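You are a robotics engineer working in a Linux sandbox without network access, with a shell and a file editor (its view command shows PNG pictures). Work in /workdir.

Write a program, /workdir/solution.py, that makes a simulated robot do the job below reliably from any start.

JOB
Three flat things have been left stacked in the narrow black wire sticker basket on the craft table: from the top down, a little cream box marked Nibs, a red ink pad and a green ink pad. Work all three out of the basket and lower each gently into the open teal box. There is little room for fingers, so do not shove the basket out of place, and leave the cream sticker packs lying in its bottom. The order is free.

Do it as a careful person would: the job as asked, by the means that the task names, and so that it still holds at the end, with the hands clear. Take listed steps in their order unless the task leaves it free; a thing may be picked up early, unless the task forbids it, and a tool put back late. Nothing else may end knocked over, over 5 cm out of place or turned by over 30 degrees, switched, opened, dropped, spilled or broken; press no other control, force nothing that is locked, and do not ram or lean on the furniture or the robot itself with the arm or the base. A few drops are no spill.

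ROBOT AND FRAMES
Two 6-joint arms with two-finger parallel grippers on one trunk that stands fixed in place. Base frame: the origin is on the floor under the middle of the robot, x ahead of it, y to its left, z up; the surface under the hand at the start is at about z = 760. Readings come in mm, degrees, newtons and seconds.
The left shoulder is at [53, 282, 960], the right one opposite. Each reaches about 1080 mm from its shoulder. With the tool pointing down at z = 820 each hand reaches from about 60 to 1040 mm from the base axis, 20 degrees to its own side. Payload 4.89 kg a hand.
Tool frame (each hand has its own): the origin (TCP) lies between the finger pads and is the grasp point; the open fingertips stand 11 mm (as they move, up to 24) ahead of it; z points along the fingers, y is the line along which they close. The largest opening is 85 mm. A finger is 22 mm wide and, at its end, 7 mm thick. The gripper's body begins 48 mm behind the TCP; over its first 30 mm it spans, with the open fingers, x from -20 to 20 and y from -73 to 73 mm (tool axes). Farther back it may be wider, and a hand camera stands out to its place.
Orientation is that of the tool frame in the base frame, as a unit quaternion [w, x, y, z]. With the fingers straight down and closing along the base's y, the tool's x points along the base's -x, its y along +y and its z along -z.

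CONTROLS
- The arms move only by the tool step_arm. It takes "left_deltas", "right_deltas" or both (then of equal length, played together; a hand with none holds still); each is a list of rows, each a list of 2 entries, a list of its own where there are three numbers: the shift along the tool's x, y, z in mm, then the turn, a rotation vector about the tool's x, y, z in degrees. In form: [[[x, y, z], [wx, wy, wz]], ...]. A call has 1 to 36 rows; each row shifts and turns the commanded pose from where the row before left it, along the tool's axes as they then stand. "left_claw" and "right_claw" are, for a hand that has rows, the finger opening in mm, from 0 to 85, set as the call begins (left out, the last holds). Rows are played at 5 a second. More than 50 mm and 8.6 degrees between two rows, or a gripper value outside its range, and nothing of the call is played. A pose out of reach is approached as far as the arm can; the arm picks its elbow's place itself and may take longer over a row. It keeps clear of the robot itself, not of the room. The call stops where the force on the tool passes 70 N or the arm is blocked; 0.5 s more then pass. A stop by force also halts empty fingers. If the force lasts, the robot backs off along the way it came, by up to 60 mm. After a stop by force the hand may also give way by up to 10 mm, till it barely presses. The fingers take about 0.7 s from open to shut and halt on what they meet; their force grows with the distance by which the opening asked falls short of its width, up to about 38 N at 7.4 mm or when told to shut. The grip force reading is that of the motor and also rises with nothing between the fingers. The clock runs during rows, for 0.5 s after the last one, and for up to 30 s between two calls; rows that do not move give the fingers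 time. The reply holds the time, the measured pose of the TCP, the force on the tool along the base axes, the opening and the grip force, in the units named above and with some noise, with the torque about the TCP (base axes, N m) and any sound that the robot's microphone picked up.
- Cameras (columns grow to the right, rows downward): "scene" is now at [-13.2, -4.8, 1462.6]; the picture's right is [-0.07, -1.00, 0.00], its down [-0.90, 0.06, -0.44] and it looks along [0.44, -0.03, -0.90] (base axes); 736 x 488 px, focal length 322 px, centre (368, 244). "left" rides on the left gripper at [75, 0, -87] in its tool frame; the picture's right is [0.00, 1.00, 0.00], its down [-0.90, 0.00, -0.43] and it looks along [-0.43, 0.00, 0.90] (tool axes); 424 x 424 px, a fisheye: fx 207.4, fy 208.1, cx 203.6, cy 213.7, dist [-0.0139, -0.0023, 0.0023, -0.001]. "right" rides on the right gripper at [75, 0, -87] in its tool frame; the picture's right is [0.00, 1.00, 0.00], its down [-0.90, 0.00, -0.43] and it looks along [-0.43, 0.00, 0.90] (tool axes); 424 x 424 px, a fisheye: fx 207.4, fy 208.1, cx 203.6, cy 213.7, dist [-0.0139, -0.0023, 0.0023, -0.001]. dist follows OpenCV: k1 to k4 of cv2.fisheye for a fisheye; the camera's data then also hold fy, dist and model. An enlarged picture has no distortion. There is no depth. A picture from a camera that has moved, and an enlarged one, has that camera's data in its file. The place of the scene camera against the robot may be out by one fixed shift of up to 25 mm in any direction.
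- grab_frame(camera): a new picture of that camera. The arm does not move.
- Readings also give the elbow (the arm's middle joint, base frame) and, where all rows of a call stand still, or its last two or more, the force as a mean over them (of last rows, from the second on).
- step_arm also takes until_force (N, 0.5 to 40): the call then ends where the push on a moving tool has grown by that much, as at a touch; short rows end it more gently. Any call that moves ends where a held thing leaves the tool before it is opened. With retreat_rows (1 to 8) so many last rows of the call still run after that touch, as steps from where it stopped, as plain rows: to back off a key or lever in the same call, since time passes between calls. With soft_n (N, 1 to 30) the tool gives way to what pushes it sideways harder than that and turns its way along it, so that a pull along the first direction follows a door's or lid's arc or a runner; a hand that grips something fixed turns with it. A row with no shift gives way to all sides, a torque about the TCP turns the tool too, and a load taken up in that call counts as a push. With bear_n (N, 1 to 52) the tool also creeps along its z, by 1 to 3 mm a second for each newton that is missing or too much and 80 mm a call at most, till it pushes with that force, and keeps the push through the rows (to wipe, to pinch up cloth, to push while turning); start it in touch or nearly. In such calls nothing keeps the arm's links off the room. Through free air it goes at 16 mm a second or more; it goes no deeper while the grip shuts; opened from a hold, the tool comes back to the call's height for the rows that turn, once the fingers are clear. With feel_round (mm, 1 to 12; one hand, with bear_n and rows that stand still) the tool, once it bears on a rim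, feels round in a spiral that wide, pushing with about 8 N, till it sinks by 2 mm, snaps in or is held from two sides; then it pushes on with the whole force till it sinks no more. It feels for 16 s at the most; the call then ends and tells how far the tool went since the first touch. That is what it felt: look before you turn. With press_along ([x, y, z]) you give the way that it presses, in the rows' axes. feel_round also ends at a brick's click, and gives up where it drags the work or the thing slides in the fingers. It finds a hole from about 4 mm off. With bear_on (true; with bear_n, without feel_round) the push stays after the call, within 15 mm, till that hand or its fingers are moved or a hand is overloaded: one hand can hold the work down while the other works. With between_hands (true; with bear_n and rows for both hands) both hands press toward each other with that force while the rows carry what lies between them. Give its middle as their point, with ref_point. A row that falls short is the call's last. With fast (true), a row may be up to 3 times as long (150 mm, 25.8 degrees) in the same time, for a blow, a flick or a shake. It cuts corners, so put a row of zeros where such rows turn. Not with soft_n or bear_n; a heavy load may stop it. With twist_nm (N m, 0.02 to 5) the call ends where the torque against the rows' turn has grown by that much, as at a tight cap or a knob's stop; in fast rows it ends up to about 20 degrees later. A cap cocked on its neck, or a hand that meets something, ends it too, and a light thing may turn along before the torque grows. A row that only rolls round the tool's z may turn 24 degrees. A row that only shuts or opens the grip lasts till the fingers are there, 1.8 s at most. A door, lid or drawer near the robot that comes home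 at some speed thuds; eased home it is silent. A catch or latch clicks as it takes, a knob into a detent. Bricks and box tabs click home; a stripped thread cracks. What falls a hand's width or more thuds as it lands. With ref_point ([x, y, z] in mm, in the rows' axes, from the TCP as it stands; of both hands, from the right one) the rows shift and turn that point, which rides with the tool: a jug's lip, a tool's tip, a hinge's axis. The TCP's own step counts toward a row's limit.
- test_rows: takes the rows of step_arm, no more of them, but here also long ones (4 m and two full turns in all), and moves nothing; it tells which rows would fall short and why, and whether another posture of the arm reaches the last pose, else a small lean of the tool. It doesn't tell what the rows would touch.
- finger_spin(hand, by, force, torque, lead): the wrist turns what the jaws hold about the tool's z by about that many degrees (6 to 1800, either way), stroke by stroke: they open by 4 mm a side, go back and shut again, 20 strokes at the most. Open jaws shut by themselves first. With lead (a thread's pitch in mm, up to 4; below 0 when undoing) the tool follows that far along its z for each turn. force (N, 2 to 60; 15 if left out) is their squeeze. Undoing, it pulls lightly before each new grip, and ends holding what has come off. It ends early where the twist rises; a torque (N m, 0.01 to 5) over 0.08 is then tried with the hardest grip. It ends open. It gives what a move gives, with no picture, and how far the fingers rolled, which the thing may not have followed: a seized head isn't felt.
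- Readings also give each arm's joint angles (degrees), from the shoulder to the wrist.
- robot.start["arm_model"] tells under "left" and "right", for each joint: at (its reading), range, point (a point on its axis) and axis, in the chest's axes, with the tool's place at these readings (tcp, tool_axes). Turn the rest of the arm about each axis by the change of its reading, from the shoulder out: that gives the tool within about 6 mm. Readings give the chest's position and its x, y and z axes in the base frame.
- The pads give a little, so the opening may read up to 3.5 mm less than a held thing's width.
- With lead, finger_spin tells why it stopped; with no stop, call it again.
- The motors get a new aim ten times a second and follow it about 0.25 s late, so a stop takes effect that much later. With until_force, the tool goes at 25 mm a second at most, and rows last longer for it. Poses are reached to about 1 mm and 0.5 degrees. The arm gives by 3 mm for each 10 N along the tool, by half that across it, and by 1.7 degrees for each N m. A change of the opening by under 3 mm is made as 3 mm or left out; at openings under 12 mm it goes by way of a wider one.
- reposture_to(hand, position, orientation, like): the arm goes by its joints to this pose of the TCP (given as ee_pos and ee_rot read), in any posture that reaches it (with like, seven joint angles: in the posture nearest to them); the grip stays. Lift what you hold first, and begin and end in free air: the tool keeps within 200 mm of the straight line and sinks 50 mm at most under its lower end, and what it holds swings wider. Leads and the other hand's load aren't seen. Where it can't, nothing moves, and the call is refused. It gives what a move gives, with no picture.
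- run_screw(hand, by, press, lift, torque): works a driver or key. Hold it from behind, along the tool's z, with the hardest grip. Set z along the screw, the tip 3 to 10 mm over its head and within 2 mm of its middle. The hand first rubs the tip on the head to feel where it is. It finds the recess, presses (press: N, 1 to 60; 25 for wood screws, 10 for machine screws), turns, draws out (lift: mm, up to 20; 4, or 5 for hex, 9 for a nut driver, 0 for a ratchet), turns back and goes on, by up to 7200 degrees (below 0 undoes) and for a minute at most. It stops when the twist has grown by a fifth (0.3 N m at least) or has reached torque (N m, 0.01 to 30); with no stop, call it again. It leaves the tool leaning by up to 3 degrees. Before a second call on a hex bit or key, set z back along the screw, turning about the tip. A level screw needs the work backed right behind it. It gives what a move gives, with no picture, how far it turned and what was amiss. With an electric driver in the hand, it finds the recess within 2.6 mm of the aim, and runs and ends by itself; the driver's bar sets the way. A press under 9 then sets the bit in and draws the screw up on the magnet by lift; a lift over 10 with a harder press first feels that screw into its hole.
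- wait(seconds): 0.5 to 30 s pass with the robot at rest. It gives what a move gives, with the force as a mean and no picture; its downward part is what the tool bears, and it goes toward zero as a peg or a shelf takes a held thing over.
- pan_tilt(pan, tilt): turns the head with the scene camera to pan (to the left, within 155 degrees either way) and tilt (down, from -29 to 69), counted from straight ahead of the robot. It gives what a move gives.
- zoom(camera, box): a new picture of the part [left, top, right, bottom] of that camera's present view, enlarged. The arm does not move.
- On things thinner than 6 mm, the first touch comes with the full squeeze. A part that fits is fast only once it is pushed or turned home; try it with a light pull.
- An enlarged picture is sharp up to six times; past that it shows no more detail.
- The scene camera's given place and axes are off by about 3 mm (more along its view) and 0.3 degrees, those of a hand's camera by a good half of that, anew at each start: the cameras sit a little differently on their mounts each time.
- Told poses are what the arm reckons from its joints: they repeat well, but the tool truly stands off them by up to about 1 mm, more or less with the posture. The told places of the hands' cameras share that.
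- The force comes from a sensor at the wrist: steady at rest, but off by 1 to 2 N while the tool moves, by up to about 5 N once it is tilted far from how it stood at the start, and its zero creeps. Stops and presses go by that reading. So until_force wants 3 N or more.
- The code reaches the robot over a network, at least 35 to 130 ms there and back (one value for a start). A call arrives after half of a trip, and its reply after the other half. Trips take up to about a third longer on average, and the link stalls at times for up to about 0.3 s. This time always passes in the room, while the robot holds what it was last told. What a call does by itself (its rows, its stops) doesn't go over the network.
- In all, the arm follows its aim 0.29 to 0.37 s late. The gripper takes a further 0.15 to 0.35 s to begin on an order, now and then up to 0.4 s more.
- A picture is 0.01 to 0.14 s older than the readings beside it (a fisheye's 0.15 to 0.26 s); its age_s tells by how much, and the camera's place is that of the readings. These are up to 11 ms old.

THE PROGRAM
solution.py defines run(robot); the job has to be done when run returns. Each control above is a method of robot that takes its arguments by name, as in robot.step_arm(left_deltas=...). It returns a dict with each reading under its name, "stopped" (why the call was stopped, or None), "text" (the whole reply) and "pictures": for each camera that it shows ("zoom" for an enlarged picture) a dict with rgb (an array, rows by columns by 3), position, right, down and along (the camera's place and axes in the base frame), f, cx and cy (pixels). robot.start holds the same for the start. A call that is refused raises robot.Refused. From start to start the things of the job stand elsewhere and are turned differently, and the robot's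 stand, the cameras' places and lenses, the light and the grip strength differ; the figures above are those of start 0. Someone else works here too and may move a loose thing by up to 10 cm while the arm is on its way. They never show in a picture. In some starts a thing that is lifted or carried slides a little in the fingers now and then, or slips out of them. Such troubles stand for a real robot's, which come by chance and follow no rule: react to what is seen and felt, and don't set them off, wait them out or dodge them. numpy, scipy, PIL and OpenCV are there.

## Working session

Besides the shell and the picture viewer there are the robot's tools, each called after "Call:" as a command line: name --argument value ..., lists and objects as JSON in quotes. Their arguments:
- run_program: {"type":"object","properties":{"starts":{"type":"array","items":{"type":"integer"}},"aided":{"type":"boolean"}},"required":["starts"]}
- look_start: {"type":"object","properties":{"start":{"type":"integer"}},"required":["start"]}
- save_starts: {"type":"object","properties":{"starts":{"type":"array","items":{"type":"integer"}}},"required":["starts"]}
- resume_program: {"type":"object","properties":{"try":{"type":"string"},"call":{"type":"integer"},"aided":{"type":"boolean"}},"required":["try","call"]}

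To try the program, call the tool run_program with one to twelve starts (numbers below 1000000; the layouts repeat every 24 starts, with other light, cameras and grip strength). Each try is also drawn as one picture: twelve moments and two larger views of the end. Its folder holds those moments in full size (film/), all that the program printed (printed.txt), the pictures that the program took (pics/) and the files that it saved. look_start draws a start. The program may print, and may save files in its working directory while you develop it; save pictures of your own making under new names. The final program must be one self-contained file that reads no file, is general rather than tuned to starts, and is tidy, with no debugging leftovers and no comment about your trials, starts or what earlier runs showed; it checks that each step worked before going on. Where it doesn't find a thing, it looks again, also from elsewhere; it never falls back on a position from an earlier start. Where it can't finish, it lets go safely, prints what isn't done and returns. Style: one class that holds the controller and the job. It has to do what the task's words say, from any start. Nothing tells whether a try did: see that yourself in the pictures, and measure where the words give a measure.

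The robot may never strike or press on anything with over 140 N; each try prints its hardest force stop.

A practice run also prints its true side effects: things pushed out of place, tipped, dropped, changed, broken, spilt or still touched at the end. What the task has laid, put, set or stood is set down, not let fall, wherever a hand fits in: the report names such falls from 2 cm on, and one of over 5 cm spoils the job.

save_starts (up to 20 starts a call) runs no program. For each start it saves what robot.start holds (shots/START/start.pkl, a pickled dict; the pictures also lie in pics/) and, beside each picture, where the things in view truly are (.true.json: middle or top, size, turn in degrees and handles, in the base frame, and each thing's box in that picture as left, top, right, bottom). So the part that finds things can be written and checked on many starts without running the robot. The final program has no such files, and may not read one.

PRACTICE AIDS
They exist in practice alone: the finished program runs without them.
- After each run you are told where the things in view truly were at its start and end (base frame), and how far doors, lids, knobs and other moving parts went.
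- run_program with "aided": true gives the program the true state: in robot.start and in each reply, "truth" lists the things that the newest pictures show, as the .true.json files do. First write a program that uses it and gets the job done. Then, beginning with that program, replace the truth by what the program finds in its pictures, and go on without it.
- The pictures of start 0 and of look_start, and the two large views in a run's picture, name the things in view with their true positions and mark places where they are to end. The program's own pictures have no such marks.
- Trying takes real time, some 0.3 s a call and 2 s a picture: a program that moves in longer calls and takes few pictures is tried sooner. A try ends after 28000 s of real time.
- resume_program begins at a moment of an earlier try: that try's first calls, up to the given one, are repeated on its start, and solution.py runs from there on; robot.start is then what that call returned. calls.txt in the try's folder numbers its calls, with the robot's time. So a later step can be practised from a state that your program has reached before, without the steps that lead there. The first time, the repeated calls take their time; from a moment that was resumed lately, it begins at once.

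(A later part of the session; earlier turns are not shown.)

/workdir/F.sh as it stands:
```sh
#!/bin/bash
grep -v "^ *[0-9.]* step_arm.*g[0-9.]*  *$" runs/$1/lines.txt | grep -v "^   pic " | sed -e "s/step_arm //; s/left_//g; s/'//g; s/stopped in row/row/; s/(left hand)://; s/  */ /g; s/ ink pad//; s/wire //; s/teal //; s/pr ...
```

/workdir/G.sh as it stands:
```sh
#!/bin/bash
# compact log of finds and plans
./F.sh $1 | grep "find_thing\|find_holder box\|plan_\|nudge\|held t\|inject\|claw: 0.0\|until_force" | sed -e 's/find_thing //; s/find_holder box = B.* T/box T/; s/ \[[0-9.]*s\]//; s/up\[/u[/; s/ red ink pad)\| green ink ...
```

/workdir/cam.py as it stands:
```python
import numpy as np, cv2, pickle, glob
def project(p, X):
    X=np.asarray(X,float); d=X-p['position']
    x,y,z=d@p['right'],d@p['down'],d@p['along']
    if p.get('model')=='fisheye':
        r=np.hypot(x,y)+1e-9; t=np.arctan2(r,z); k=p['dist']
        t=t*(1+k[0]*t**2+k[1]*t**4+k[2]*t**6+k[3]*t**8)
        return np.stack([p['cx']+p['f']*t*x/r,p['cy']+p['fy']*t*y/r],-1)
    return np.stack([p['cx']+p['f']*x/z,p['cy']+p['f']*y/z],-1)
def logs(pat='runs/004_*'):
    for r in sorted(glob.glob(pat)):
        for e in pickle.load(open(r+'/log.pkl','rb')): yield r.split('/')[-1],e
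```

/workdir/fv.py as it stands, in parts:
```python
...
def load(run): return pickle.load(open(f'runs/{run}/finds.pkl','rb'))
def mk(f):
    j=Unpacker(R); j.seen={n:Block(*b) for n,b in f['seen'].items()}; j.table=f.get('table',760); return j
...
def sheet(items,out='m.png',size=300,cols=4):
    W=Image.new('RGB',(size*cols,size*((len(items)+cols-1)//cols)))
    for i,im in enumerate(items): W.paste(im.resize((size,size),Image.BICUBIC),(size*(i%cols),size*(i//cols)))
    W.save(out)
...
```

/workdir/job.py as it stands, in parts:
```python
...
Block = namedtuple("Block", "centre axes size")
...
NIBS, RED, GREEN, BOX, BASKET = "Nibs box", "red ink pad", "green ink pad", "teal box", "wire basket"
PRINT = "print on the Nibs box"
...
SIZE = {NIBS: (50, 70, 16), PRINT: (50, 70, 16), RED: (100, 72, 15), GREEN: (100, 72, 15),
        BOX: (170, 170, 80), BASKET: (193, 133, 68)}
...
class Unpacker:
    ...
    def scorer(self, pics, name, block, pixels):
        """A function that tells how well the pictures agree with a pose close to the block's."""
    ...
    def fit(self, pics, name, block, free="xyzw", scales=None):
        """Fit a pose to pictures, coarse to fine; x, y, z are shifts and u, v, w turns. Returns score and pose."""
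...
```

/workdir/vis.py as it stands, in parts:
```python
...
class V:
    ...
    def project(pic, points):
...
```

Call:
run_program --starts '[48,50,52,53,54,55,57,59]' --aided true

```text
start 48: the program ran to its end; ended at 269 s after 166 calls; force stops 0; side effects: none; picture: runs/038_start48/film.png
truly, at the start (base frame, mm): tin of nibs middle [370.0, 180.0, 830.0], turned 90.0 degrees; open gift box middle [449.0, -156.0, 800.0], turned 177.0 degrees; red ink pad middle [370.0, 180.0, 814.0], turned -180.0 degrees; green ink pad middle [370.0, 180.0, 799.0], turned -180.0 degrees; sage notebook middle [620.0, 179.0, 864.0], turned 128.0 degrees; sage notebook middle [610.0, 171.0, 864.0], turned 128.0 degrees; corner rounder lever middle [404.0, -354.0, 1082.0], turned to -0.0 degrees (shut 0.0, open 82.0); sage notebook middle [600.0, 164.0, 864.0], turned 128.0 degrees; thick notebook middle [655.0, 15.0, 877.0], turned 100.0 degrees; corner rounder ram middle [422.0, -400.0, 987.0], slid to -0.0 (shut 0.0, open 70.0); box of push pins middle [510.0, 210.0, 787.0], turned 95.0 degrees; wire easel middle [611.0, 172.0, 825.0], turned 128.0 degrees; corner rounder die middle [422.0, -400.0, 872.0], slid to -0.0 (shut 0.0, open 34.0); wire basket middle [375.0, 175.0, 795.0], turned 90.0 degrees; sticker pack middle [375.0, 175.0, 785.0], turned 90.0 degrees; sticker pack middle [375.0, 175.0, 771.0], turned 88.0 degrees
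truly, at the end (base frame, mm): tin of nibs middle [446.0, -161.0, 772.0], turned -164.0 degrees; open gift box middle [447.0, -161.0, 800.0], turned 179.0 degrees; red ink pad middle [445.0, -159.0, 787.0], turned 106.0 degrees; green ink pad middle [447.0, -161.0, 802.0], turned -75.0 degrees; corner rounder lever middle [404.0, -354.0, 1082.0], turned to -0.0 degrees (shut 0.0, open 82.0); thick notebook middle [655.0, 15.0, 877.0], turned 100.0 degrees; corner rounder ram middle [422.0, -400.0, 987.0], slid to -0.0 (shut 0.0, open 70.0); corner rounder die middle [422.0, -400.0, 872.0], slid to -0.0 (shut 0.0, open 34.0); sage notebook middle [600.0, 164.0, 864.0], turned 128.0 degrees; eyelet setter lever middle [394.0, -584.0, 1068.0], turned to -0.0 degrees (shut 0.0, open 82.0); sage notebook middle [610.0, 171.0, 864.0], turned 128.0 degrees; sage notebook middle [620.0, 179.0, 864.0], turned 128.0 degrees; corner rounder middle [419.0, -400.0, 869.0], turned 90.0 degrees; wire basket middle [375.0, 176.0, 795.0], turned 90.0 degrees; sticker pack middle [375.0, 176.0, 785.0], turned 90.0 degrees; sticker pack middle [375.0, 176.0, 771.0], turned 88.0 degrees
truly, parts that move: corner rounder lever turns from 0 (shut) to 82 (open) degrees: -0 at the start, -0 to -0 on the way, -0 at the end; corner rounder ram slides from 0 (shut) to 70 (open) mm: -0 at the start, -0 to -0 on the way, -0 at the end; corner rounder die slides from 0 (shut) to 34 (open) mm: -0 at the start, -0 to -0 on the way, -0 at the end; eyelet setter lever turns from 0 (shut) to 82 (open) degrees: -0 at the start, -0 to -0 on the way, -0 at the end; eyelet setter ram slides from 0 (shut) to 70 (open) mm: -0 at the start, -0 to -0 on the way, -0 at the end; eyelet setter die slides from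 0 (shut) to 34 (open) mm: -0 at the start, -0 to -0 on the way, -0 at the end
Nibs box: it slipped from the fingers; looking again
red ink pad: it slipped from the fingers; looking again
green ink pad: it slipped from the fingers; looking again
green ink pad: it slipped from the fingers; looking again
All three things lie in the teal box.
t 268.7 | t INJ@[381. 125.] | t slide4@873 | r INJ@[398.  47.] | r | g INJ@[416. -22.] | g LEFT@[421. -51. 904.] | g

start 50: the program ran to its end; ended at 225 s after 151 calls; force stops 0; side effects: none; picture: runs/038_start50/film.png
truly, at the start (base frame, mm): tin of nibs middle [370.0, 180.0, 830.0], turned 90.0 degrees; open gift box middle [459.0, -132.0, 800.0], turned 170.0 degrees; red ink pad middle [370.0, 180.0, 814.0], turned -180.0 degrees; green ink pad middle [370.0, 180.0, 799.0], turned -180.0 degrees; thick notebook middle [655.0, 15.0, 877.0], turned 100.0 degrees; sage notebook middle [620.0, 179.0, 864.0], turned 128.0 degrees; sage notebook middle [610.0, 171.0, 864.0], turned 128.0 degrees; sage notebook middle [600.0, 164.0, 864.0], turned 128.0 degrees; corner rounder lever middle [404.0, -354.0, 1082.0], turned to -0.0 degrees (shut 0.0, open 82.0); corner rounder ram middle [422.0, -400.0, 987.0], slid to -0.0 (shut 0.0, open 70.0); box of push pins middle [510.0, 210.0, 787.0], turned 95.0 degrees; wire easel middle [611.0, 172.0, 825.0], turned 128.0 degrees; corner rounder die middle [422.0, -400.0, 872.0], slid to -0.0 (shut 0.0, open 34.0); wire basket middle [375.0, 175.0, 795.0], turned 90.0 degrees; sticker pack middle [375.0, 175.0, 785.0], turned 90.0 degrees; corner rounder middle [419.0, -400.0, 869.0], turned 90.0 degrees
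truly, at the end (base frame, mm): tin of nibs middle [455.0, -142.0, 772.0], turned 19.0 degrees; open gift box middle [456.0, -148.0, 800.0], turned 177.0 degrees; red ink pad middle [457.0, -149.0, 787.0], turned 105.0 degrees; green ink pad middle [456.0, -146.0, 802.0], turned 91.0 degrees; corner rounder lever middle [404.0, -354.0, 1082.0], turned to -0.0 degrees (shut 0.0, open 82.0); thick notebook middle [655.0, 15.0, 877.0], turned 100.0 degrees; corner rounder ram middle [422.0, -400.0, 987.0], slid to -0.0 (shut 0.0, open 70.0); corner rounder die middle [422.0, -400.0, 872.0], slid to -0.0 (shut 0.0, open 34.0); eyelet setter lever middle [394.0, -584.0, 1068.0], turned to -0.0 degrees (shut 0.0, open 82.0); sage notebook middle [600.0, 164.0, 864.0], turned 128.0 degrees; corner rounder middle [419.0, -400.0, 869.0], turned 90.0 degrees; sage notebook middle [610.0, 171.0, 864.0], turned 128.0 degrees; sage notebook middle [620.0, 179.0, 864.0], turned 128.0 degrees; wire basket middle [375.0, 176.0, 795.0], turned 90.0 degrees; sticker pack middle [376.0, 176.0, 785.0], turned 90.0 degrees; sticker pack middle [375.0, 176.0, 771.0], turned 88.0 degrees
truly, parts that move: corner rounder lever turns from 0 (shut) to 82 (open) degrees: -0 at the start, -0 to -0 on the way, -0 at the end; corner rounder ram slides from 0 (shut) to 70 (open) mm: -0 at the start, -0 to -0 on the way, -0 at the end; corner rounder die slides from 0 (shut) to 34 (open) mm: -0 at the start, -0 to -0 on the way, -0 at the end; eyelet setter lever turns from 0 (shut) to 82 (open) degrees: -0 at the start, -0 to -0 on the way, -0 at the end; eyelet setter ram slides from 0 (shut) to 70 (open) mm: -0 at the start, -0 to -0 on the way, -0 at the end
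Nibs box: it slipped from the fingers; looking again
red ink pad: it slipped from the fingers; looking again
green ink pad: it slipped from the fingers; looking again
All three things lie in the teal box.
t 225.3 | t INJ@[369. 181.] | t | r INJ@[416.  18.] | r slide6@873 | g INJ@[432. -56.] | g

start 52: the program ran to its end; ended at 223 s after 152 calls; force stops 0; side effects: none; picture: runs/038_start52/film.png
truly, at the start (base frame, mm): tin of nibs middle [370.0, 80.0, 830.0], turned 90.0 degrees; open gift box middle [393.0, -173.0, 800.0], turned -68.0 degrees; red ink pad middle [370.0, 80.0, 814.0], turned -180.0 degrees; green ink pad middle [370.0, 80.0, 799.0], turned -180.0 degrees; corner rounder lever middle [404.0, -454.0, 1082.0], turned to -0.0 degrees (shut 0.0, open 82.0); sage notebook middle [610.0, 71.0, 864.0], turned 128.0 degrees; sage notebook middle [620.0, 79.0, 864.0], turned 128.0 degrees; sage notebook middle [600.0, 64.0, 864.0], turned 128.0 degrees; thick notebook middle [655.0, -85.0, 877.0], turned 100.0 degrees; corner rounder ram middle [422.0, -500.0, 987.0], slid to -0.0 (shut 0.0, open 70.0); box of push pins middle [510.0, 110.0, 787.0], turned 95.0 degrees; wire easel middle [611.0, 72.0, 825.0], turned 128.0 degrees; wire basket middle [375.0, 75.0, 795.0], turned 90.0 degrees; corner rounder die middle [422.0, -500.0, 872.0], slid to -0.0 (shut 0.0, open 34.0); sticker pack middle [375.0, 75.0, 785.0], turned 90.0 degrees; sticker pack middle [375.0, 75.0, 771.0], turned 88.0 degrees
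truly, at the end (base frame, mm): tin of nibs middle [394.0, -174.0, 772.0], turned 0.0 degrees; open gift box middle [393.0, -173.0, 800.0], turned -69.0 degrees; red ink pad middle [393.0, -173.0, 787.0], turned -90.0 degrees; green ink pad middle [392.0, -173.0, 802.0], turned 105.0 degrees; wire basket middle [375.0, 75.0, 795.0], turned 90.0 degrees; sticker pack middle [376.0, 76.0, 785.0], turned 90.0 degrees; thick notebook middle [655.0, -85.0, 877.0], turned 100.0 degrees; corner rounder lever middle [404.0, -454.0, 1082.0], turned to -0.0 degrees (shut 0.0, open 82.0); sticker pack middle [376.0, 76.0, 771.0], turned 88.0 degrees; sage notebook middle [600.0, 64.0, 864.0], turned 128.0 degrees; sage notebook middle [610.0, 71.0, 864.0], turned 128.0 degrees; sage notebook middle [620.0, 79.0, 864.0], turned 128.0 degrees; box of push pins middle [510.0, 110.0, 787.0], turned 95.0 degrees; corner rounder ram middle [422.0, -500.0, 987.0], slid to -0.0 (shut 0.0, open 70.0); wire easel middle [611.0, 72.0, 825.0], turned 128.0 degrees; eyelet setter lever middle [394.0, -684.0, 1068.0], turned to -0.0 degrees (shut 0.0, open 82.0)
truly, parts that move: corner rounder lever turns from 0 (shut) to 82 (open) degrees: -0 at the start, -0 to -0 on the way, -0 at the end; corner rounder ram slides from 0 (shut) to 70 (open) mm: -0 at the start, -0 to -0 on the way, -0 at the end; corner rounder die slides from 0 (shut) to 34 (open) mm: -0 at the start, -0 to -0 on the way, -0 at the end; eyelet setter lever turns from 0 (shut) to 82 (open) degrees: -0 at the start, -0 to -0 on the way, -0 at the end
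Nibs box: it slipped from the fingers; looking again
red ink pad: it slipped from the fingers; looking again
green ink pad: it slipped from the fingers; looking again
All three things lie in the teal box.
t 222.6 | t INJ@[378. -15.] | t | r INJ@[372.  52.] | r | g INJ@[371.  82.] | g

start 53: the program ran to its end; ended at 324 s after 209 calls; force stops 0; side effects: none; picture: runs/038_start53/film.png
truly, at the start (base frame, mm): tin of nibs middle [320.0, 130.0, 830.0], turned 90.0 degrees; open gift box middle [350.0, -90.0, 800.0], turned 30.0 degrees; red ink pad middle [320.0, 130.0, 814.0], turned -180.0 degrees; green ink pad middle [320.0, 130.0, 799.0], turned -180.0 degrees; corner rounder lever middle [354.0, -404.0, 1082.0], turned to -0.0 degrees (shut 0.0, open 82.0); sage notebook middle [570.0, 129.0, 864.0], turned 128.0 degrees; sage notebook middle [560.0, 121.0, 864.0], turned 128.0 degrees; sage notebook middle [550.0, 114.0, 864.0], turned 128.0 degrees; thick notebook middle [605.0, -35.0, 877.0], turned 100.0 degrees; corner rounder ram middle [372.0, -450.0, 987.0], slid to -0.0 (shut 0.0, open 70.0); box of push pins middle [460.0, 160.0, 787.0], turned 95.0 degrees; wire easel middle [561.0, 122.0, 825.0], turned 128.0 degrees; wire basket middle [325.0, 125.0, 795.0], turned 90.0 degrees; corner rounder die middle [372.0, -450.0, 872.0], slid to -0.0 (shut 0.0, open 34.0); sticker pack middle [325.0, 125.0, 785.0], turned 90.0 degrees; sticker pack middle [325.0, 125.0, 771.0], turned 88.0 degrees
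truly, at the end (base frame, mm): tin of nibs middle [353.0, -100.0, 802.0], turned 15.0 degrees; open gift box middle [352.0, -98.0, 800.0], turned 27.0 degrees; red ink pad middle [352.0, -97.0, 771.0], turned 88.0 degrees; green ink pad middle [352.0, -98.0, 786.0], turned 89.0 degrees; thick notebook middle [605.0, -35.0, 877.0], turned 100.0 degrees; sticker pack middle [319.0, 134.0, 785.0], turned 92.0 degrees; wire basket middle [319.0, 136.0, 795.0], turned 92.0 degrees; sage notebook middle [550.0, 114.0, 864.0], turned 128.0 degrees; sticker pack middle [319.0, 134.0, 771.0], turned 89.0 degrees; sage notebook middle [560.0, 121.0, 864.0], turned 128.0 degrees; sage notebook middle [570.0, 129.0, 864.0], turned 128.0 degrees; box of push pins middle [460.0, 160.0, 787.0], turned 95.0 degrees; corner rounder lever middle [354.0, -404.0, 1082.0], turned to -0.0 degrees (shut 0.0, open 82.0); wire easel middle [561.0, 122.0, 825.0], turned 128.0 degrees; corner rounder ram middle [372.0, -450.0, 987.0], slid to -0.0 (shut 0.0, open 70.0); eyelet setter lever middle [344.0, -634.0, 1068.0], turned to -0.0 degrees (shut 0.0, open 82.0)
truly, parts that move: corner rounder lever turns from 0 (shut) to 82 (open) degrees: -0 at the start, -0 to -0 on the way, -0 at the end; corner rounder ram slides from 0 (shut) to 70 (open) mm: -0 at the start, -0 to -0 on the way, -0 at the end; corner rounder die slides from 0 (shut) to 34 (open) mm: -0 at the start, -0 to -0 on the way, -0 at the end; eyelet setter lever turns from 0 (shut) to 82 (open) degrees: -0 at the start, -0 to -0 on the way, -0 at the end
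Nibs box: it slipped from the fingers; looking again
red ink pad: it slipped from the fingers; looking again
red ink pad: it slipped from the fingers; looking again
green ink pad: it slipped from the fingers; looking again
All three things lie in the teal box.
t 324.4 | t INJ@[329.  49.] | r LEFT@[320. 130. 873.] | r LEFT@[324. 130. 874.] | r | g LEFT@[318. 130. 875.] | g | t

start 54: the program ran to its end; ended at 205 s after 147 calls; force stops 0; side effects: none; picture: runs/038_start54/film.png
truly, at the start (base frame, mm): tin of nibs middle [320.0, 130.0, 830.0], turned 90.0 degrees; open gift box middle [452.0, -147.0, 800.0], turned 16.0 degrees; red ink pad middle [320.0, 130.0, 814.0], turned -180.0 degrees; green ink pad middle [320.0, 130.0, 799.0], turned -180.0 degrees; thick notebook middle [605.0, -35.0, 877.0], turned 100.0 degrees; corner rounder lever middle [354.0, -404.0, 1082.0], turned to -0.0 degrees (shut 0.0, open 82.0); corner rounder ram middle [372.0, -450.0, 987.0], slid to -0.0 (shut 0.0, open 70.0); sage notebook middle [550.0, 114.0, 864.0], turned 128.0 degrees; sage notebook middle [560.0, 121.0, 864.0], turned 128.0 degrees; sage notebook middle [570.0, 129.0, 864.0], turned 128.0 degrees; corner rounder die middle [372.0, -450.0, 872.0], slid to -0.0 (shut 0.0, open 34.0); wire easel middle [561.0, 122.0, 825.0], turned 128.0 degrees; memo pad middle [700.0, -390.0, 764.0], turned 86.0 degrees; corner rounder middle [369.0, -450.0, 869.0], turned 90.0 degrees; box of push pins middle [460.0, 160.0, 787.0], turned 95.0 degrees
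truly, at the end (base frame, mm): tin of nibs middle [452.0, -147.0, 772.0], turned 31.0 degrees; open gift box middle [452.0, -147.0, 800.0], turned 16.0 degrees; red ink pad middle [449.0, -145.0, 787.0], turned 120.0 degrees; green ink pad middle [450.0, -150.0, 802.0], turned 120.0 degrees; thick notebook middle [605.0, -35.0, 877.0], turned 100.0 degrees; sage notebook middle [550.0, 114.0, 864.0], turned 128.0 degrees; sage notebook middle [560.0, 121.0, 864.0], turned 128.0 degrees; sage notebook middle [570.0, 129.0, 864.0], turned 128.0 degrees; wire easel middle [561.0, 122.0, 825.0], turned 128.0 degrees; box of push pins middle [460.0, 160.0, 787.0], turned 95.0 degrees; wire basket middle [325.0, 125.0, 795.0], turned 90.0 degrees; sticker pack middle [325.0, 125.0, 785.0], turned 90.0 degrees; sticker pack middle [325.0, 125.0, 771.0], turned 87.0 degrees; corner rounder lever middle [354.0, -404.0, 1082.0], turned to -0.0 degrees (shut 0.0, open 82.0); corner rounder ram middle [372.0, -450.0, 987.0], slid to -0.0 (shut 0.0, open 70.0); eyelet setter lever middle [344.0, -634.0, 1068.0], turned to -0.0 degrees (shut 0.0, open 82.0)
truly, parts that move: corner rounder lever turns from 0 (shut) to 82 (open) degrees: -0 at the start, -0 to -0 on the way, -0 at the end; corner rounder ram slides from 0 (shut) to 70 (open) mm: -0 at the start, -0 to -0 on the way, -0 at the end; corner rounder die slides from 0 (shut) to 34 (open) mm: -0 at the start, -0 to -0 on the way, -0 at the end; eyelet setter lever turns from 0 (shut) to 82 (open) degrees: -0 at the start, -0 to -0 on the way, -0 at the end
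Nibs box: it slipped from the fingers; looking again
red ink pad: it slipped from the fingers; looking again
green ink pad: it slipped from the fingers; looking again
All three things lie in the teal box.
t 205.4 | t INJ@[319. 128.] | t | r INJ@[419. -81.] | r | g INJ@[319. 129.] | g

start 55: the program ran to its end; ended at 281 s after 177 calls; force stops 0; side effects: none; picture: runs/038_start55/film.png
truly, at the start (base frame, mm): tin of nibs middle [320.0, 130.0, 830.0], turned 90.0 degrees; open gift box middle [422.0, -175.0, 800.0], turned -145.0 degrees; red ink pad middle [320.0, 130.0, 814.0], turned -180.0 degrees; green ink pad middle [320.0, 130.0, 799.0], turned -180.0 degrees; thick notebook middle [605.0, -35.0, 877.0], turned 100.0 degrees; sage notebook middle [570.0, 129.0, 864.0], turned 128.0 degrees; sage notebook middle [560.0, 121.0, 864.0], turned 128.0 degrees; sage notebook middle [550.0, 114.0, 864.0], turned 128.0 degrees; corner rounder lever middle [354.0, -404.0, 1082.0], turned to -0.0 degrees (shut 0.0, open 82.0); corner rounder ram middle [372.0, -450.0, 987.0], slid to -0.0 (shut 0.0, open 70.0); box of push pins middle [460.0, 160.0, 787.0], turned 95.0 degrees; wire easel middle [561.0, 122.0, 825.0], turned 128.0 degrees; memo pad middle [700.0, -390.0, 764.0], turned 86.0 degrees; corner rounder die middle [372.0, -450.0, 872.0], slid to -0.0 (shut 0.0, open 34.0); wire basket middle [325.0, 125.0, 795.0], turned 90.0 degrees; sticker pack middle [325.0, 125.0, 785.0], turned 90.0 degrees
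truly, at the end (base frame, mm): tin of nibs middle [422.0, -175.0, 772.0], turned 15.0 degrees; open gift box middle [423.0, -175.0, 800.0], turned -145.0 degrees; red ink pad middle [437.0, -190.0, 802.0], turned 120.0 degrees; green ink pad middle [437.0, -193.0, 787.0], turned 120.0 degrees; thick notebook middle [605.0, -35.0, 877.0], turned 100.0 degrees; sage notebook middle [550.0, 114.0, 864.0], turned 128.0 degrees; sage notebook middle [560.0, 121.0, 864.0], turned 128.0 degrees; sage notebook middle [570.0, 129.0, 864.0], turned 128.0 degrees; corner rounder lever middle [354.0, -404.0, 1082.0], turned to -0.0 degrees (shut 0.0, open 82.0); wire basket middle [326.0, 127.0, 795.0], turned 92.0 degrees; sticker pack middle [326.0, 128.0, 785.0], turned 91.0 degrees; sticker pack middle [326.0, 128.0, 771.0], turned 88.0 degrees; box of push pins middle [460.0, 160.0, 787.0], turned 95.0 degrees; wire easel middle [561.0, 122.0, 825.0], turned 128.0 degrees; corner rounder ram middle [372.0, -450.0, 987.0], slid to -0.0 (shut 0.0, open 70.0); corner rounder die middle [372.0, -450.0, 872.0], slid to -0.0 (shut 0.0, open 34.0)
truly, parts that move: corner rounder lever turns from 0 (shut) to 82 (open) degrees: -0 at the start, -0 to -0 on the way, -0 at the end; corner rounder ram slides from 0 (shut) to 70 (open) mm: -0 at the start, -0 to -0 on the way, -0 at the end; corner rounder die slides from 0 (shut) to 34 (open) mm: -0 at the start, -0 to -0 on the way, -0 at the end; eyelet setter lever turns from 0 (shut) to 82 (open) degrees: -0 at the start, -0 to -0 on the way, -0 at the end
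Nibs box: it slipped from the fingers; looking again
red ink pad: it slipped from the fingers; looking again
green ink pad: it slipped from the fingers; looking again
All three things lie in the teal box.
t 280.8 | t INJ@[ 402. -119.] | t | r INJ@[357.  20.] | g INJ@[326. 117.] | g | r

start 57: the program ran to its end; ended at 277 s after 191 calls; force stops 0; side effects: none; picture: runs/038_start57/film.png
truly, at the start (base frame, mm): tin of nibs middle [320.0, 130.0, 830.0], turned 90.0 degrees; open gift box middle [403.0, -189.0, 800.0], turned -138.0 degrees; red ink pad middle [320.0, 130.0, 814.0], turned -180.0 degrees; green ink pad middle [320.0, 130.0, 799.0], turned -180.0 degrees; corner rounder lever middle [354.0, -404.0, 1082.0], turned to -0.0 degrees (shut 0.0, open 82.0); sage notebook middle [570.0, 129.0, 864.0], turned 128.0 degrees; sage notebook middle [560.0, 121.0, 864.0], turned 128.0 degrees; sage notebook middle [550.0, 114.0, 864.0], turned 128.0 degrees; thick notebook middle [605.0, -35.0, 877.0], turned 100.0 degrees; corner rounder ram middle [372.0, -450.0, 987.0], slid to -0.0 (shut 0.0, open 70.0); box of push pins middle [460.0, 160.0, 787.0], turned 95.0 degrees; wire easel middle [561.0, 122.0, 825.0], turned 128.0 degrees; corner rounder die middle [372.0, -450.0, 872.0], slid to -0.0 (shut 0.0, open 34.0); memo pad middle [700.0, -390.0, 764.0], turned 86.0 degrees; corner rounder middle [369.0, -450.0, 869.0], turned 90.0 degrees; floral planner middle [756.0, 317.0, 650.0], turned 174.0 degrees
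truly, at the end (base frame, mm): tin of nibs middle [404.0, -201.0, 772.0], turned -79.0 degrees; open gift box middle [411.0, -201.0, 800.0], turned -143.0 degrees; red ink pad middle [412.0, -202.0, 787.0], turned -75.0 degrees; green ink pad middle [410.0, -202.0, 802.0], turned 105.0 degrees; thick notebook middle [605.0, -35.0, 877.0], turned 100.0 degrees; corner rounder lever middle [354.0, -404.0, 1082.0], turned to -0.0 degrees (shut 0.0, open 82.0); corner rounder ram middle [372.0, -450.0, 987.0], slid to -0.0 (shut 0.0, open 70.0); sage notebook middle [550.0, 114.0, 864.0], turned 128.0 degrees; sage notebook middle [560.0, 121.0, 864.0], turned 128.0 degrees; sage notebook middle [570.0, 129.0, 864.0], turned 128.0 degrees; corner rounder die middle [372.0, -450.0, 872.0], slid to -0.0 (shut 0.0, open 34.0); sticker pack middle [327.0, 120.0, 785.0], turned 91.0 degrees; wire basket middle [326.0, 126.0, 795.0], turned 91.0 degrees; sticker pack middle [327.0, 121.0, 771.0], turned 88.0 degrees; corner rounder middle [369.0, -450.0, 869.0], turned 90.0 degrees; box of push pins middle [460.0, 160.0, 787.0], turned 95.0 degrees
truly, parts that move: corner rounder lever turns from 0 (shut) to 82 (open) degrees: -0 at the start, -0 to -0 on the way, -0 at the end; corner rounder ram slides from 0 (shut) to 70 (open) mm: -0 at the start, -0 to -0 on the way, -0 at the end; corner rounder die slides from 0 (shut) to 34 (open) mm: -0 at the start, -0 to -0 on the way, -0 at the end; eyelet setter lever turns from 0 (shut) to 82 (open) degrees: -0 at the start, -0 to -0 on the way, -0 at the end
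Nibs box: it slipped from the fingers; looking again
red ink pad: it slipped from the fingers; looking again
green ink pad: it slipped from the fingers; looking again
green ink pad: it slipped from the fingers; looking again
green ink pad: it slipped from the fingers; looking again
All three things lie in the teal box.
t 277.1 | t INJ@[322. 120.] | t | r INJ@[347.  22.] | r | g LEFT@[320. 124. 875.] | g LEFT@[321. 125. 874.] | g LEFT@[320. 124. 875.] | g

start 59: the program ran to its end; ended at 472 s after 330 calls; force stops 0; side effects: tin of nibs was dropped, not set down; tin of nibs was let fall 7 cm into its place; picture: runs/038_start59/film.png
truly, at the start (base frame, mm): tin of nibs middle [370.0, 130.0, 830.0], turned 90.0 degrees; open gift box middle [410.0, -109.0, 800.0], turned -98.0 degrees; red ink pad middle [370.0, 130.0, 814.0], turned -180.0 degrees; green ink pad middle [370.0, 130.0, 799.0], turned -180.0 degrees; thick notebook middle [655.0, -35.0, 877.0], turned 100.0 degrees; corner rounder lever middle [404.0, -404.0, 1082.0], turned to -0.0 degrees (shut 0.0, open 82.0); corner rounder ram middle [422.0, -450.0, 987.0], slid to -0.0 (shut 0.0, open 70.0); sage notebook middle [600.0, 114.0, 864.0], turned 128.0 degrees; sage notebook middle [620.0, 129.0, 864.0], turned 128.0 degrees; sage notebook middle [610.0, 121.0, 864.0], turned 128.0 degrees; corner rounder die middle [422.0, -450.0, 872.0], slid to -0.0 (shut 0.0, open 34.0); box of push pins middle [510.0, 160.0, 787.0], turned 95.0 degrees; memo pad middle [750.0, -390.0, 764.0], turned 86.0 degrees; wire easel middle [611.0, 122.0, 825.0], turned 128.0 degrees; corner rounder middle [419.0, -450.0, 869.0], turned 90.0 degrees
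truly, at the end (base frame, mm): tin of nibs middle [365.0, 12.0, 785.0], turned 1.0 degrees; open gift box middle [411.0, -101.0, 800.0], turned -97.0 degrees; red ink pad middle [412.0, -97.0, 771.0], turned 90.0 degrees; green ink pad middle [412.0, -99.0, 786.0], turned -89.0 degrees; wire basket middle [382.0, 128.0, 795.0], turned 90.0 degrees; sticker pack middle [362.0, 131.0, 785.0], turned 90.0 degrees; sticker pack middle [365.0, 130.0, 771.0], turned 88.0 degrees; box of push pins middle [510.0, 160.0, 787.0], turned 95.0 degrees; sage notebook middle [600.0, 114.0, 864.0], turned 128.0 degrees; sage notebook middle [610.0, 121.0, 864.0], turned 128.0 degrees; sage notebook middle [620.0, 129.0, 864.0], turned 128.0 degrees; corner rounder lever middle [404.0, -404.0, 1082.0], turned to -0.0 degrees (shut 0.0, open 82.0); wire easel middle [611.0, 122.0, 825.0], turned 128.0 degrees; corner rounder ram middle [422.0, -450.0, 987.0], slid to -0.0 (shut 0.0, open 70.0); thick notebook middle [655.0, -35.0, 877.0], turned 100.0 degrees; eyelet setter lever middle [394.0, -634.0, 1068.0], turned to -0.0 degrees (shut 0.0, open 82.0)
truly, parts that move: corner rounder lever turns from 0 (shut) to 82 (open) degrees: -0 at the start, -0 to -0 on the way, -0 at the end; corner rounder ram slides from 0 (shut) to 70 (open) mm: -0 at the start, -0 to -0 on the way, -0 at the end; corner rounder die slides from 0 (shut) to 34 (open) mm: -0 at the start, -0 to -0 on the way, -0 at the end; eyelet setter lever turns from 0 (shut) to 82 (open) degrees: -0 at the start, -0 to -0 on the way, -0 at the end; eyelet setter ram slides from 0 (shut) to 70 (open) mm: -0 at the start, -0 to -0 on the way, -0 at the end
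Nibs box: it slipped from the fingers; looking again
red ink pad: it slipped from the fingers; looking again
red ink pad: it slipped from the fingers; looking again
red ink pad: it slipped from the fingers; looking again
green ink pad: it slipped from the fingers; looking again
Not in the teal box: Nibs box
t 472.4 | t INJ@[392.  -7.] | r INJ@[396. -24.] | r LEFT@[420. -45. 914.] | r LEFT@[421. -40. 914.] | r | g INJ@[402. -52.] | g
```

```bash
cd /workdir; ./G.sh 038_start59 150 | grep -v "^ box\|rest " | sed -e 's/F\[[^]]*\]//' | cut -c1-135 | grep -v "^ red\|^ green\|grip red\|grip green" | head -70
```

```text
 Nibs box (B[370.7 131.9 831.5] y-0.3 t0 u[0. 0. 1.] PRINT) s0.93 T[370, 130, 830] y90 t0
 30.1 f3} -> [370.9, 131.0, 861.1]  o20.4 g0.0 row 9 
 grip Nibs box (13.7 G[370.7 131.9 835.8] y-0 z[-0. -0. 1.] w70.0 o80.0)
 39.0 claw: 0.0} -> [370.2, 132.1, 836.2]  o70.0 g32.9 rel[-0.2 -0.1 -6.2] tilt0
 47.3 } -> [392.7, -7.7, 934.5]  o0.0 g27.3 injected 
 Nibs box (None None) T[365, 12, 785] y1 t90
 Nibs box (None None) T[365, 12, 785] y1 t90
 Nibs box (None None) T[365, 12, 785] y1 t90
 Nibs box (None None) T[365, 12, 785] y1 t90
 Nibs box (None None) T[365, 12, 785] y1 t90
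 94.6 f3} -> [370.2, 131.1, 845.4]  o20.4 g0.0 row 14 
 103.8 claw: 0.0} -> [370.3, 131.8, 821.3]  o72.0 g32.5 rel[-0.3 0.2 -7.3] tilt0
 111.1 } -> [397.6, -32.3, 933.1]  o0.0 g20.8 injected 
 129.5 claw: 0.0} -> [420.3, -45.6, 818.5]  o72.0 g32.5 rel[ 0.7 1.6 -4.5] tilt74
 131.4 } -> [419.9, -45.3, 913.9]  o42.8 g2.0 row 6 the held t 
 152.9 claw: 0.0} -> [421.3, -41.0, 818.5]  o72.0 g32.5 rel[ 0.7 3. -4.5] tilt76
 154.6 } -> [420.7, -40.4, 913.7]  o50.4 g2.0 row 6 the held t 
 175.9 claw: 0.0} -> [419.3, -36.9, 820.2]  o72.0 g32.6 rel[ 0.7 4.9 -5.2] tilt79
 183.4 f3.5} -> [411.6, -96.4, 795.9]  o72.0 g32.6 row 7 rel[ 0.4 -3.6 -6.9] tilt13
 204.8 f3} -> [370.4, 132.9, 830.4]  o20.0 g0.2 row 18 
 215.0 claw: 0.0} -> [369.5, 134.1, 807.0]  o72.0 g32.6 rel[ 0.5 -0.1 -8. ] tilt0
 223.0 } -> [403.6, -61.7, 932.9]  o0.0 g26.3 injected 
 242.1 claw: 0.0} -> [417.4, -50.8, 817.0]  o72.0 g32.6 rel[-0.4 -3.2 3. ] tilt42
 248.7 f3.5} -> [411.9, -98.8, 791.8]  o72.0 g32.2 row 8 rel[ 0.1 -1.2 4.2] tilt10
 Nibs box (None None) T[365, 12, 785] y1 t90
 Nibs box (None None) T[365, 12, 785] y1 t90
 Nibs box (None None) T[365, 12, 785] y1 t90
 Nibs box (B[333.8 131.6 789.1] y0.5 t0 u[ 0. -0. 1.]) s0.55 T[365, 12, 785] y1 t90
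 Nibs box (None None) T[365, 12, 785] y1 t90
 Nibs box (None None) T[365, 12, 785] y1 t90
 Nibs box (None None) T[365, 12, 785] y1 t90
 Nibs box (None None) T[365, 12, 785] y1 t90
 Nibs box (None None) T[365, 12, 785] y1 t90
 Nibs box (B[334.6 130.2 790.9] y-179.5 t0 u[-0. 0. 1.]) s0.55 T[365, 12, 785] y1 t90
 Nibs box (None None) T[365, 12, 785] y1 t90
 Nibs box (None None) T[365, 12, 785] y1 t90
 Nibs box (None None) T[365, 12, 785] y1 t90
 Nibs box (None None) T[365, 12, 785] y1 t90
 Nibs box (None None) T[365, 12, 785] y1 t90
 Nibs box (B[333.6 132.6 788.4] y-179.9 t0 u[-0. 0. 1.]) s0.53 T[365, 12, 785] y1 t90
 Nibs box (B[433.8 131.7 787. ] y-40.0 t49 u[-0.66 -0.37 0.66]) s0.46 T[365, 12, 785] y1 t90
 grip Nibs box (-20 None)
 shift Nibs box [-57.4 -1.98 0. ]
 402.0 f4} -> [443.2, 130.1, 818.4]  o26.0 g0.0 row 18 
 Nibs box (None None) T[365, 12, 785] y1 t90
 Nibs box (None None) T[365, 12, 785] y1 t90
 Nibs box (None None) T[365, 12, 785] y1 t90
 Nibs box (B[403.2 133.1 789.1] y0.3 t0 u[-0. -0. 1.]) s0.51 T[365, 12, 785] y1 t90
 Nibs box (None None) T[365, 12, 785] y1 t90
 Nibs box (B[400.9 99.7 790.7] y-0.6 t88 u[0.2 0.98 0.03]) s0.48 T[365, 12, 785] y1 t90
 Nibs box (None None) T[365, 12, 785] y1 t90
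```

```bash
cd /workdir; cat fv.py; cat > mont.py <<'E'
import pickle,sys,numpy as np,cv2
r=sys.argv[1]; idx=[int(a) for a in sys.argv[2:]]
P=pickle.load(open(f'runs/{r}/pics.pkl','rb'))
ims=[cv2.resize(P[i]['pic']['rgb'],(424,424)) for i in idx]
while len(ims)%3: ims.append(np.zeros_like(ims[0]))
im=np.vstack([np.hstack(ims[k:k+3]) for k in range(0,len(ims),3)])
cv2.imwrite('m.png',im[...,::-1]); print([(i,P[i]['t']) for i in idx], len(P))
E
grep -n "pic \|find_thing" runs/038_start59/lines.txt | cut -c1-60 | sed -n 8,24p
```

```text
import pickle,sys,numpy as np,cv2,importlib
from PIL import Image, ImageDraw
import job
from job import *
from cam import project
TN={NIBS:'tin of nibs',RED:'red ink pad',GREEN:'green ink pad',BOX:'open gift box',BASKET:'wire basket'}
class R: start={}
def load(run): return pickle.load(open(f'runs/{run}/finds.pkl','rb'))
def mk(f):
    j=Unpacker(R); j.seen={n:Block(*b) for n,b in f['seen'].items()}; j.table=f.get('table',760); return j
def draw(im,pic,b,col):
    d=ImageDraw.Draw(im); C=np.array(list(product((-.5,.5),repeat=3)))
    uv=project(pic,(C*b.size)@b.axes.T+b.centre)
    for i in range(8):
        for k in range(i):
            if np.abs(C[i]-C[k]).sum()==1: d.line([tuple(uv[i]),tuple(uv[k])],fill=col)
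def sheet(items,out='m.png',size=300,cols=4):
    W=Image.new('RGB',(size*cols,size*((len(items)+cols-1)//cols)))
    for i,im in enumerate(items): W.paste(im.resize((size,size),Image.BICUBIC),(size*(i%cols),size*(i//cols)))
    W.save(out)
if __name__=='__main__':
    ims=[]
    for a in sys.argv[1:]:
        run,i,k=a.split(':'); f=load(run)[int(i)]; j=mk(f); p=f['pics'][int(k)]
        ims.append(Image.fromarray(p['rgb']))
        ims.append(Image.fromarray((j.evidence(p,f['args'][0],0.5)*255).astype(np.uint8)).convert('RGB'))
    sheet(ims)
22:   pic 7
23:   find_thing Nibs box = (B[370.7 131.9 831.5] y-0.3 t0 u
33:   pic 8
41:   pic 9
43:   pic 10
45:   pic 11
46:   find_thing Nibs box = (None None) T[365, 12, 785] y1 t
48:   pic 12
50:   pic 13
52:   pic 14
53:   find_thing Nibs box = (None None) T[365, 12, 785] y1 t
55:   pic 15
57:   pic 16
59:   pic 17
60:   find_thing Nibs box = (None None) T[365, 12, 785] y1 t
62:   pic 18
64:   pic 19
```

```bash
cd /workdir; python mont.py 038_start59 9 10 11 12 13 14
```

```text
[(9, 50.2), (10, 51.5), (11, 53.0), (12, 56.7), (13, 58.1), (14, 59.6)] 128
```

View /workdir/m.png

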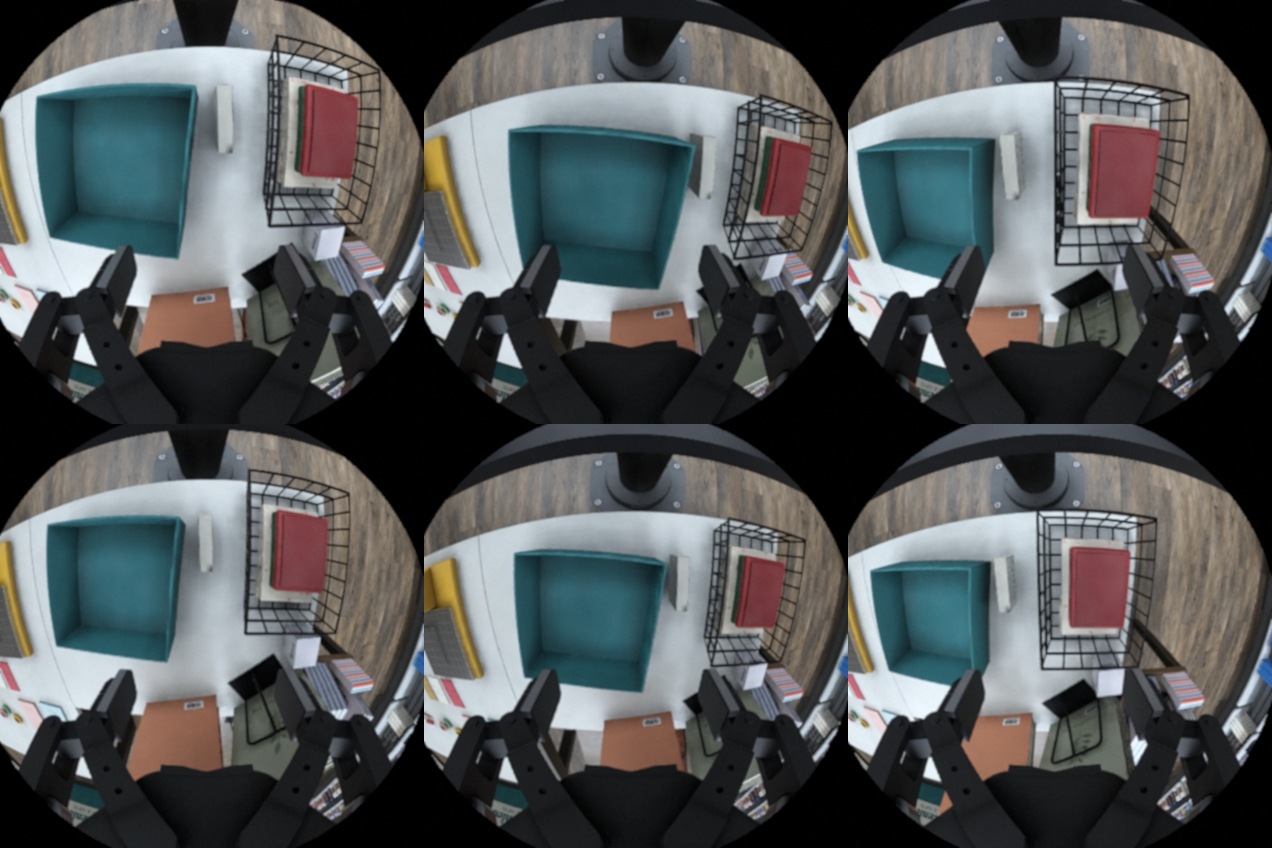

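```bash
cd /workdir; python fv.py 038_start59:1:0 038_start59:1:1 038_start59:1:2 038_start59:2:0; cat > t9.py <<'E'
from fv import *
F=load('038_start59')
for i in (1,2,3):
    f=F[i]; j=mk(f); t=f['T']['tin of nibs']; 
    if i==1: print(t)
    ax=np.array([[0,0,1],[1,0,0],[0,1,0]],float).T
    b=Block(np.array(t['centre'],float),ax,np.array(SIZE[NIBS],float))
    print(i,f['args'],[round(float(j.scorer([p],NIBS,b,1.5)(b)),2) for p in f['pics']], j.fit(f['pics'],NIBS,b,'xyzuvw')[0])
    b=Block(np.array(t['centre'],float),np.array([[0,0,-1],[-1,0,0],[0,1,0]],float).T,np.array(SIZE[NIBS],float))
    print([round(float(j.fit([p],PRINT,b,'xyzuvw')[0]),2) for p in f['pics']])
E
python t9.py
```

```text
{'name': 'tin of nibs', 'centre': [365.0, 12.0, 785.0], 'size': [70.0, 50.0, 16.0], 'yaw': 1.0, 'tilt': 90, 'foot_top_z': [760.0, 810.0]}
1 ('Nibs box', array([392.7,  -7.7, 934.5]), 136.0) [0.3, 0.33, 0.06] 0.4452533054680486
[0.46, 0.23, 0.4]
2 ('Nibs box', array([392.66432494,  10.06594768, 798.23341748]), 168.0) [0.64, 0.28, 0.1] 0.4328912126138286
[0.53, 0.36, 0.52]
3 ('Nibs box', array([375.66960042, 126.76196066, 795.23341748]), 168.0) [0.23, 0.1, 0.0] 0.3836748212936489
[0.54, 0.55, 0.37]
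```

View /workdir/m.png

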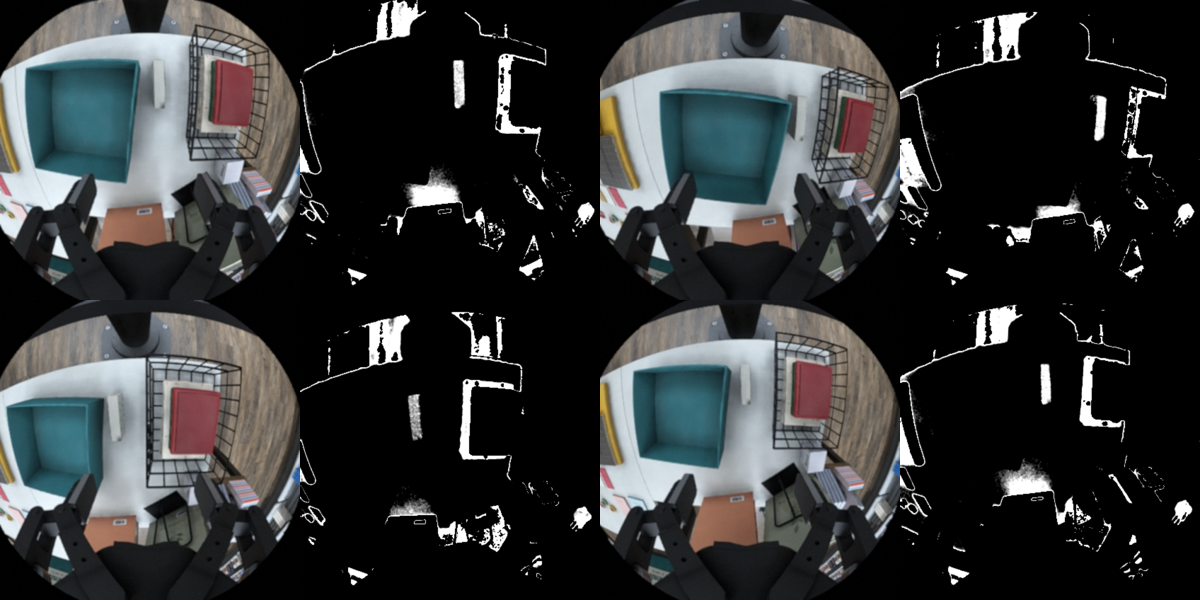

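```bash
cd /workdir; cat t8.py | head -40; cat > t10.py <<'E'
from fv import *
import glob,os
C=[]
for p in sorted(glob.glob('runs/*/finds.pkl')):
    run=p.split('/')[1]
    try: F=load(run)
    except Exception as e: continue
    for i,f in enumerate(F):
        if f['args'][0]!=NIBS or 'tin of nibs' not in f['T']: continue
        t=f['T']['tin of nibs']
        if t['tilt']>5: C.append((run,i,[int(c) for c in t['centre']],t['tilt'],'tin of nibs' in f['now'],f['got'] is not None and np.round(f['got'][0]).tolist(), np.round(f['args'][1][:2]).tolist(),f['args'][2]))
last=None
for c in C:
    if (c[0],c[2])!=last: print(*c)
    last=(c[0],c[2])
print(len(C))
E
python t10.py; nproc
```

```text
import pickle,glob,re,numpy as np, job
from job import *
class R: start={}
for f in sorted(glob.glob('runs/01[5-9]*/pics.pkl')+glob.glob('runs/02*/pics.pkl')):
    P=pickle.load(open(f,'rb')); L=open(f.replace('pics.pkl','lines.txt')).read().split('\n')
    out=[]
    for i,l in enumerate(L):
        m=re.match(r'   pic (\d+)',l)
        if m and i+1<len(L) and 'find_holder teal' in L[i+1] and re.search(r' g[2-4]\d',L[i-1]):
            p=P[int(m.group(1))]; t=p['T']['open gift box']; pic={k:v for k,v in p['pic'].items()}
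            u=Unpacker(R); 
            fits=[u.fit([pic],BOX,g,'xyw') for g in u.level_guesses(pic,BOX,np.array(t['centre']),130,[840])]
            fits.sort(key=lambda x:-x[0]); s,b=fits[0]
            wrong=[x[0] for x in fits if np.linalg.norm(x[1].centre[:2]-t['centre'][:2])>10]
            out.append(f"{m.group(1)}:{s:.2f}/{max(wrong,default=0):.2f} e{np.linalg.norm(b.centre[:2]-t['centre'][:2]):.0f}")
    print(f[5:-9],*out)
018_start2 1 [422, 48, 768] 180 True [421.0, 49.0, 768.0] [393.0, 97.0] 136.0
018_start2 3 [423, 48, 768] 180 True [422.0, 49.0, 769.0] [422.0, 49.0] 136.0
018_start2 4 [458, -134, 772] 180 False [460.0, -133.0, 763.0] [458.0, -132.0] 136.0
018_start4 1 [368, -129, 789] 90 True [572.0, -83.0, 795.0] [386.0, -119.0] 136.0
018_start7 1 [356, 12, 768] 180 True [358.0, 12.0, 769.0] [351.0, 41.0] 136.0
018_start7 2 [421, -175, 772] 180 True False [422.0, -177.0] 136.0
018_start7 16 [423, -177, 772] 180 True [381.0, 128.0, 800.0] [354.0, 155.0] 136.0
018_start7 28 [423, -179, 772] 180 True [355.0, 133.0, 801.0] [371.0, 134.0] 136.0
019_start10 1 [372, -59, 789] 90 True [373.0, -60.0, 791.0] [386.0, -45.0] 136.0
019_start10 2 [372, -60, 789] 90 True [372.0, -61.0, 793.0] [374.0, -60.0] 136.0
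019_start5 1 [347, 29, 785] 90 True [346.0, 28.0, 784.0] [335.0, 1.0] 136.0
019_start5 10 [344, 29, 785] 90 True [342.0, 29.0, 785.0] [337.0, 36.0] 136.0
019_start5 11 [343, 29, 785] 90 True False [334.0, 37.0] 136.0
019_start5 15 [335, 34, 785] 90 True [333.0, 34.0, 787.0] [332.0, 34.0] 136.0
019_start5 18 [328, 23, 785] 90 True [326.0, 23.0, 784.0] [327.0, 23.0] 136.0
019_start5 19 [317, 28, 785] 90 True [315.0, 27.0, 787.0] [314.0, 27.0] 136.0
019_start5 22 [394, -79, 793] 32 True [392.0, -80.0, 796.0] [292.0, -45.0] 136.0
019_start5 24 [407, -103, 785] 32 True [406.0, -104.0, 784.0] [370.0, -69.0] 136.0
019_start5 26 [396, -106, 784] 33 True [395.0, -107.0, 785.0] [395.0, -105.0] 136.0
019_start5 27 [389, -108, 781] 24 True [388.0, -108.0, 781.0] [382.0, -102.0] 136.0
019_start5 28 [382, -107, 778] 14 True [381.0, -108.0, 779.0] [376.0, -107.0] 136.0
019_start5 29 [374, -108, 778] 14 True [373.0, -108.0, 776.0] [369.0, -107.0] 136.0
019_start7 1 [393, -29, 768] 180 True [393.0, -29.0, 767.0] [400.0, -110.0] 136.0
019_start7 5 [352, 7, 768] 180 True [352.0, 7.0, 767.0] [355.0, 0.0] 136.0
019_start7 6 [352, 4, 768] 180 True [353.0, 4.0, 768.0] [358.0, -5.0] 136.0
019_start7 7 [423, -176, 772] 180 True [424.0, -176.0, 775.0] [426.0, -181.0] 136.0
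019_start8 3 [414, -172, 772] 180 True [411.0, -173.0, 772.0] [416.0, -183.0] 136.0
019_start8 4 [404, -178, 772] 180 True [403.0, -180.0, 773.0] [390.0, -178.0] 136.0
019_start8 5 [373, -191, 772] 180 True [371.0, -193.0, 773.0] [368.0, -170.0] 136.0
027_start8 0 [414, -172, 772] 180 True False [324.0, 124.0] 136.0
027_start8 3 [373, -193, 772] 180 True [371.0, -195.0, 769.0] [367.0, -171.0] 136.0
038_start48 1 [382, 121, 835] 19 True [382.0, 120.0, 835.0] [385.0, 108.0] 136.0
038_start53 1 [347, 30, 784] 130 True [348.0, 31.0, 779.0] [330.0, 39.0] 136.0
038_start53 9 [348, 30, 784] 131 True [348.0, 30.0, 780.0] [348.0, 31.0] 136.0
038_start53 10 [346, 29, 768] 180 True [347.0, 29.0, 765.0] [335.0, 33.0] 136.0
038_start53 11 [338, 38, 768] 180 True [338.0, 38.0, 767.0] [339.0, 38.0] 136.0
038_start53 12 [334, 25, 768] 180 False [334.0, 25.0, 762.0] [334.0, 26.0] 136.0
038_start53 13 [353, -100, 802] 180 True [352.0, -100.0, 805.0] [355.0, -111.0] 136.0
038_start59 1 [365, 12, 785] 90 True False [393.0, -8.0] 136.0
131
2
```

```bash
cd /workdir; cat > t11.py <<'E'
from fv import *
def crop(p,c,r=60):
    u,v=project(p,np.array([c],float))[0]; u=int(np.clip(u,r,424-r)); v=int(np.clip(v,r,424-r))
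    return p['rgb'][v-r:v+r,u-r:u+r]
ims=[]
for run,i in (('038_start59',1),('019_start5',1),('019_start5',11),('018_start4',1),('019_start10',1),('038_start53',1),('018_start2',1),('018_start7',1)):
    f=load(run)[i]; t=f['T']['tin of nibs']
    for p in f['pics']: ims.append(Image.fromarray(crop(p,t['centre'])))
sheet(ims,size=210,cols=6)
E
python t11.py
```

```text
(no output)
```

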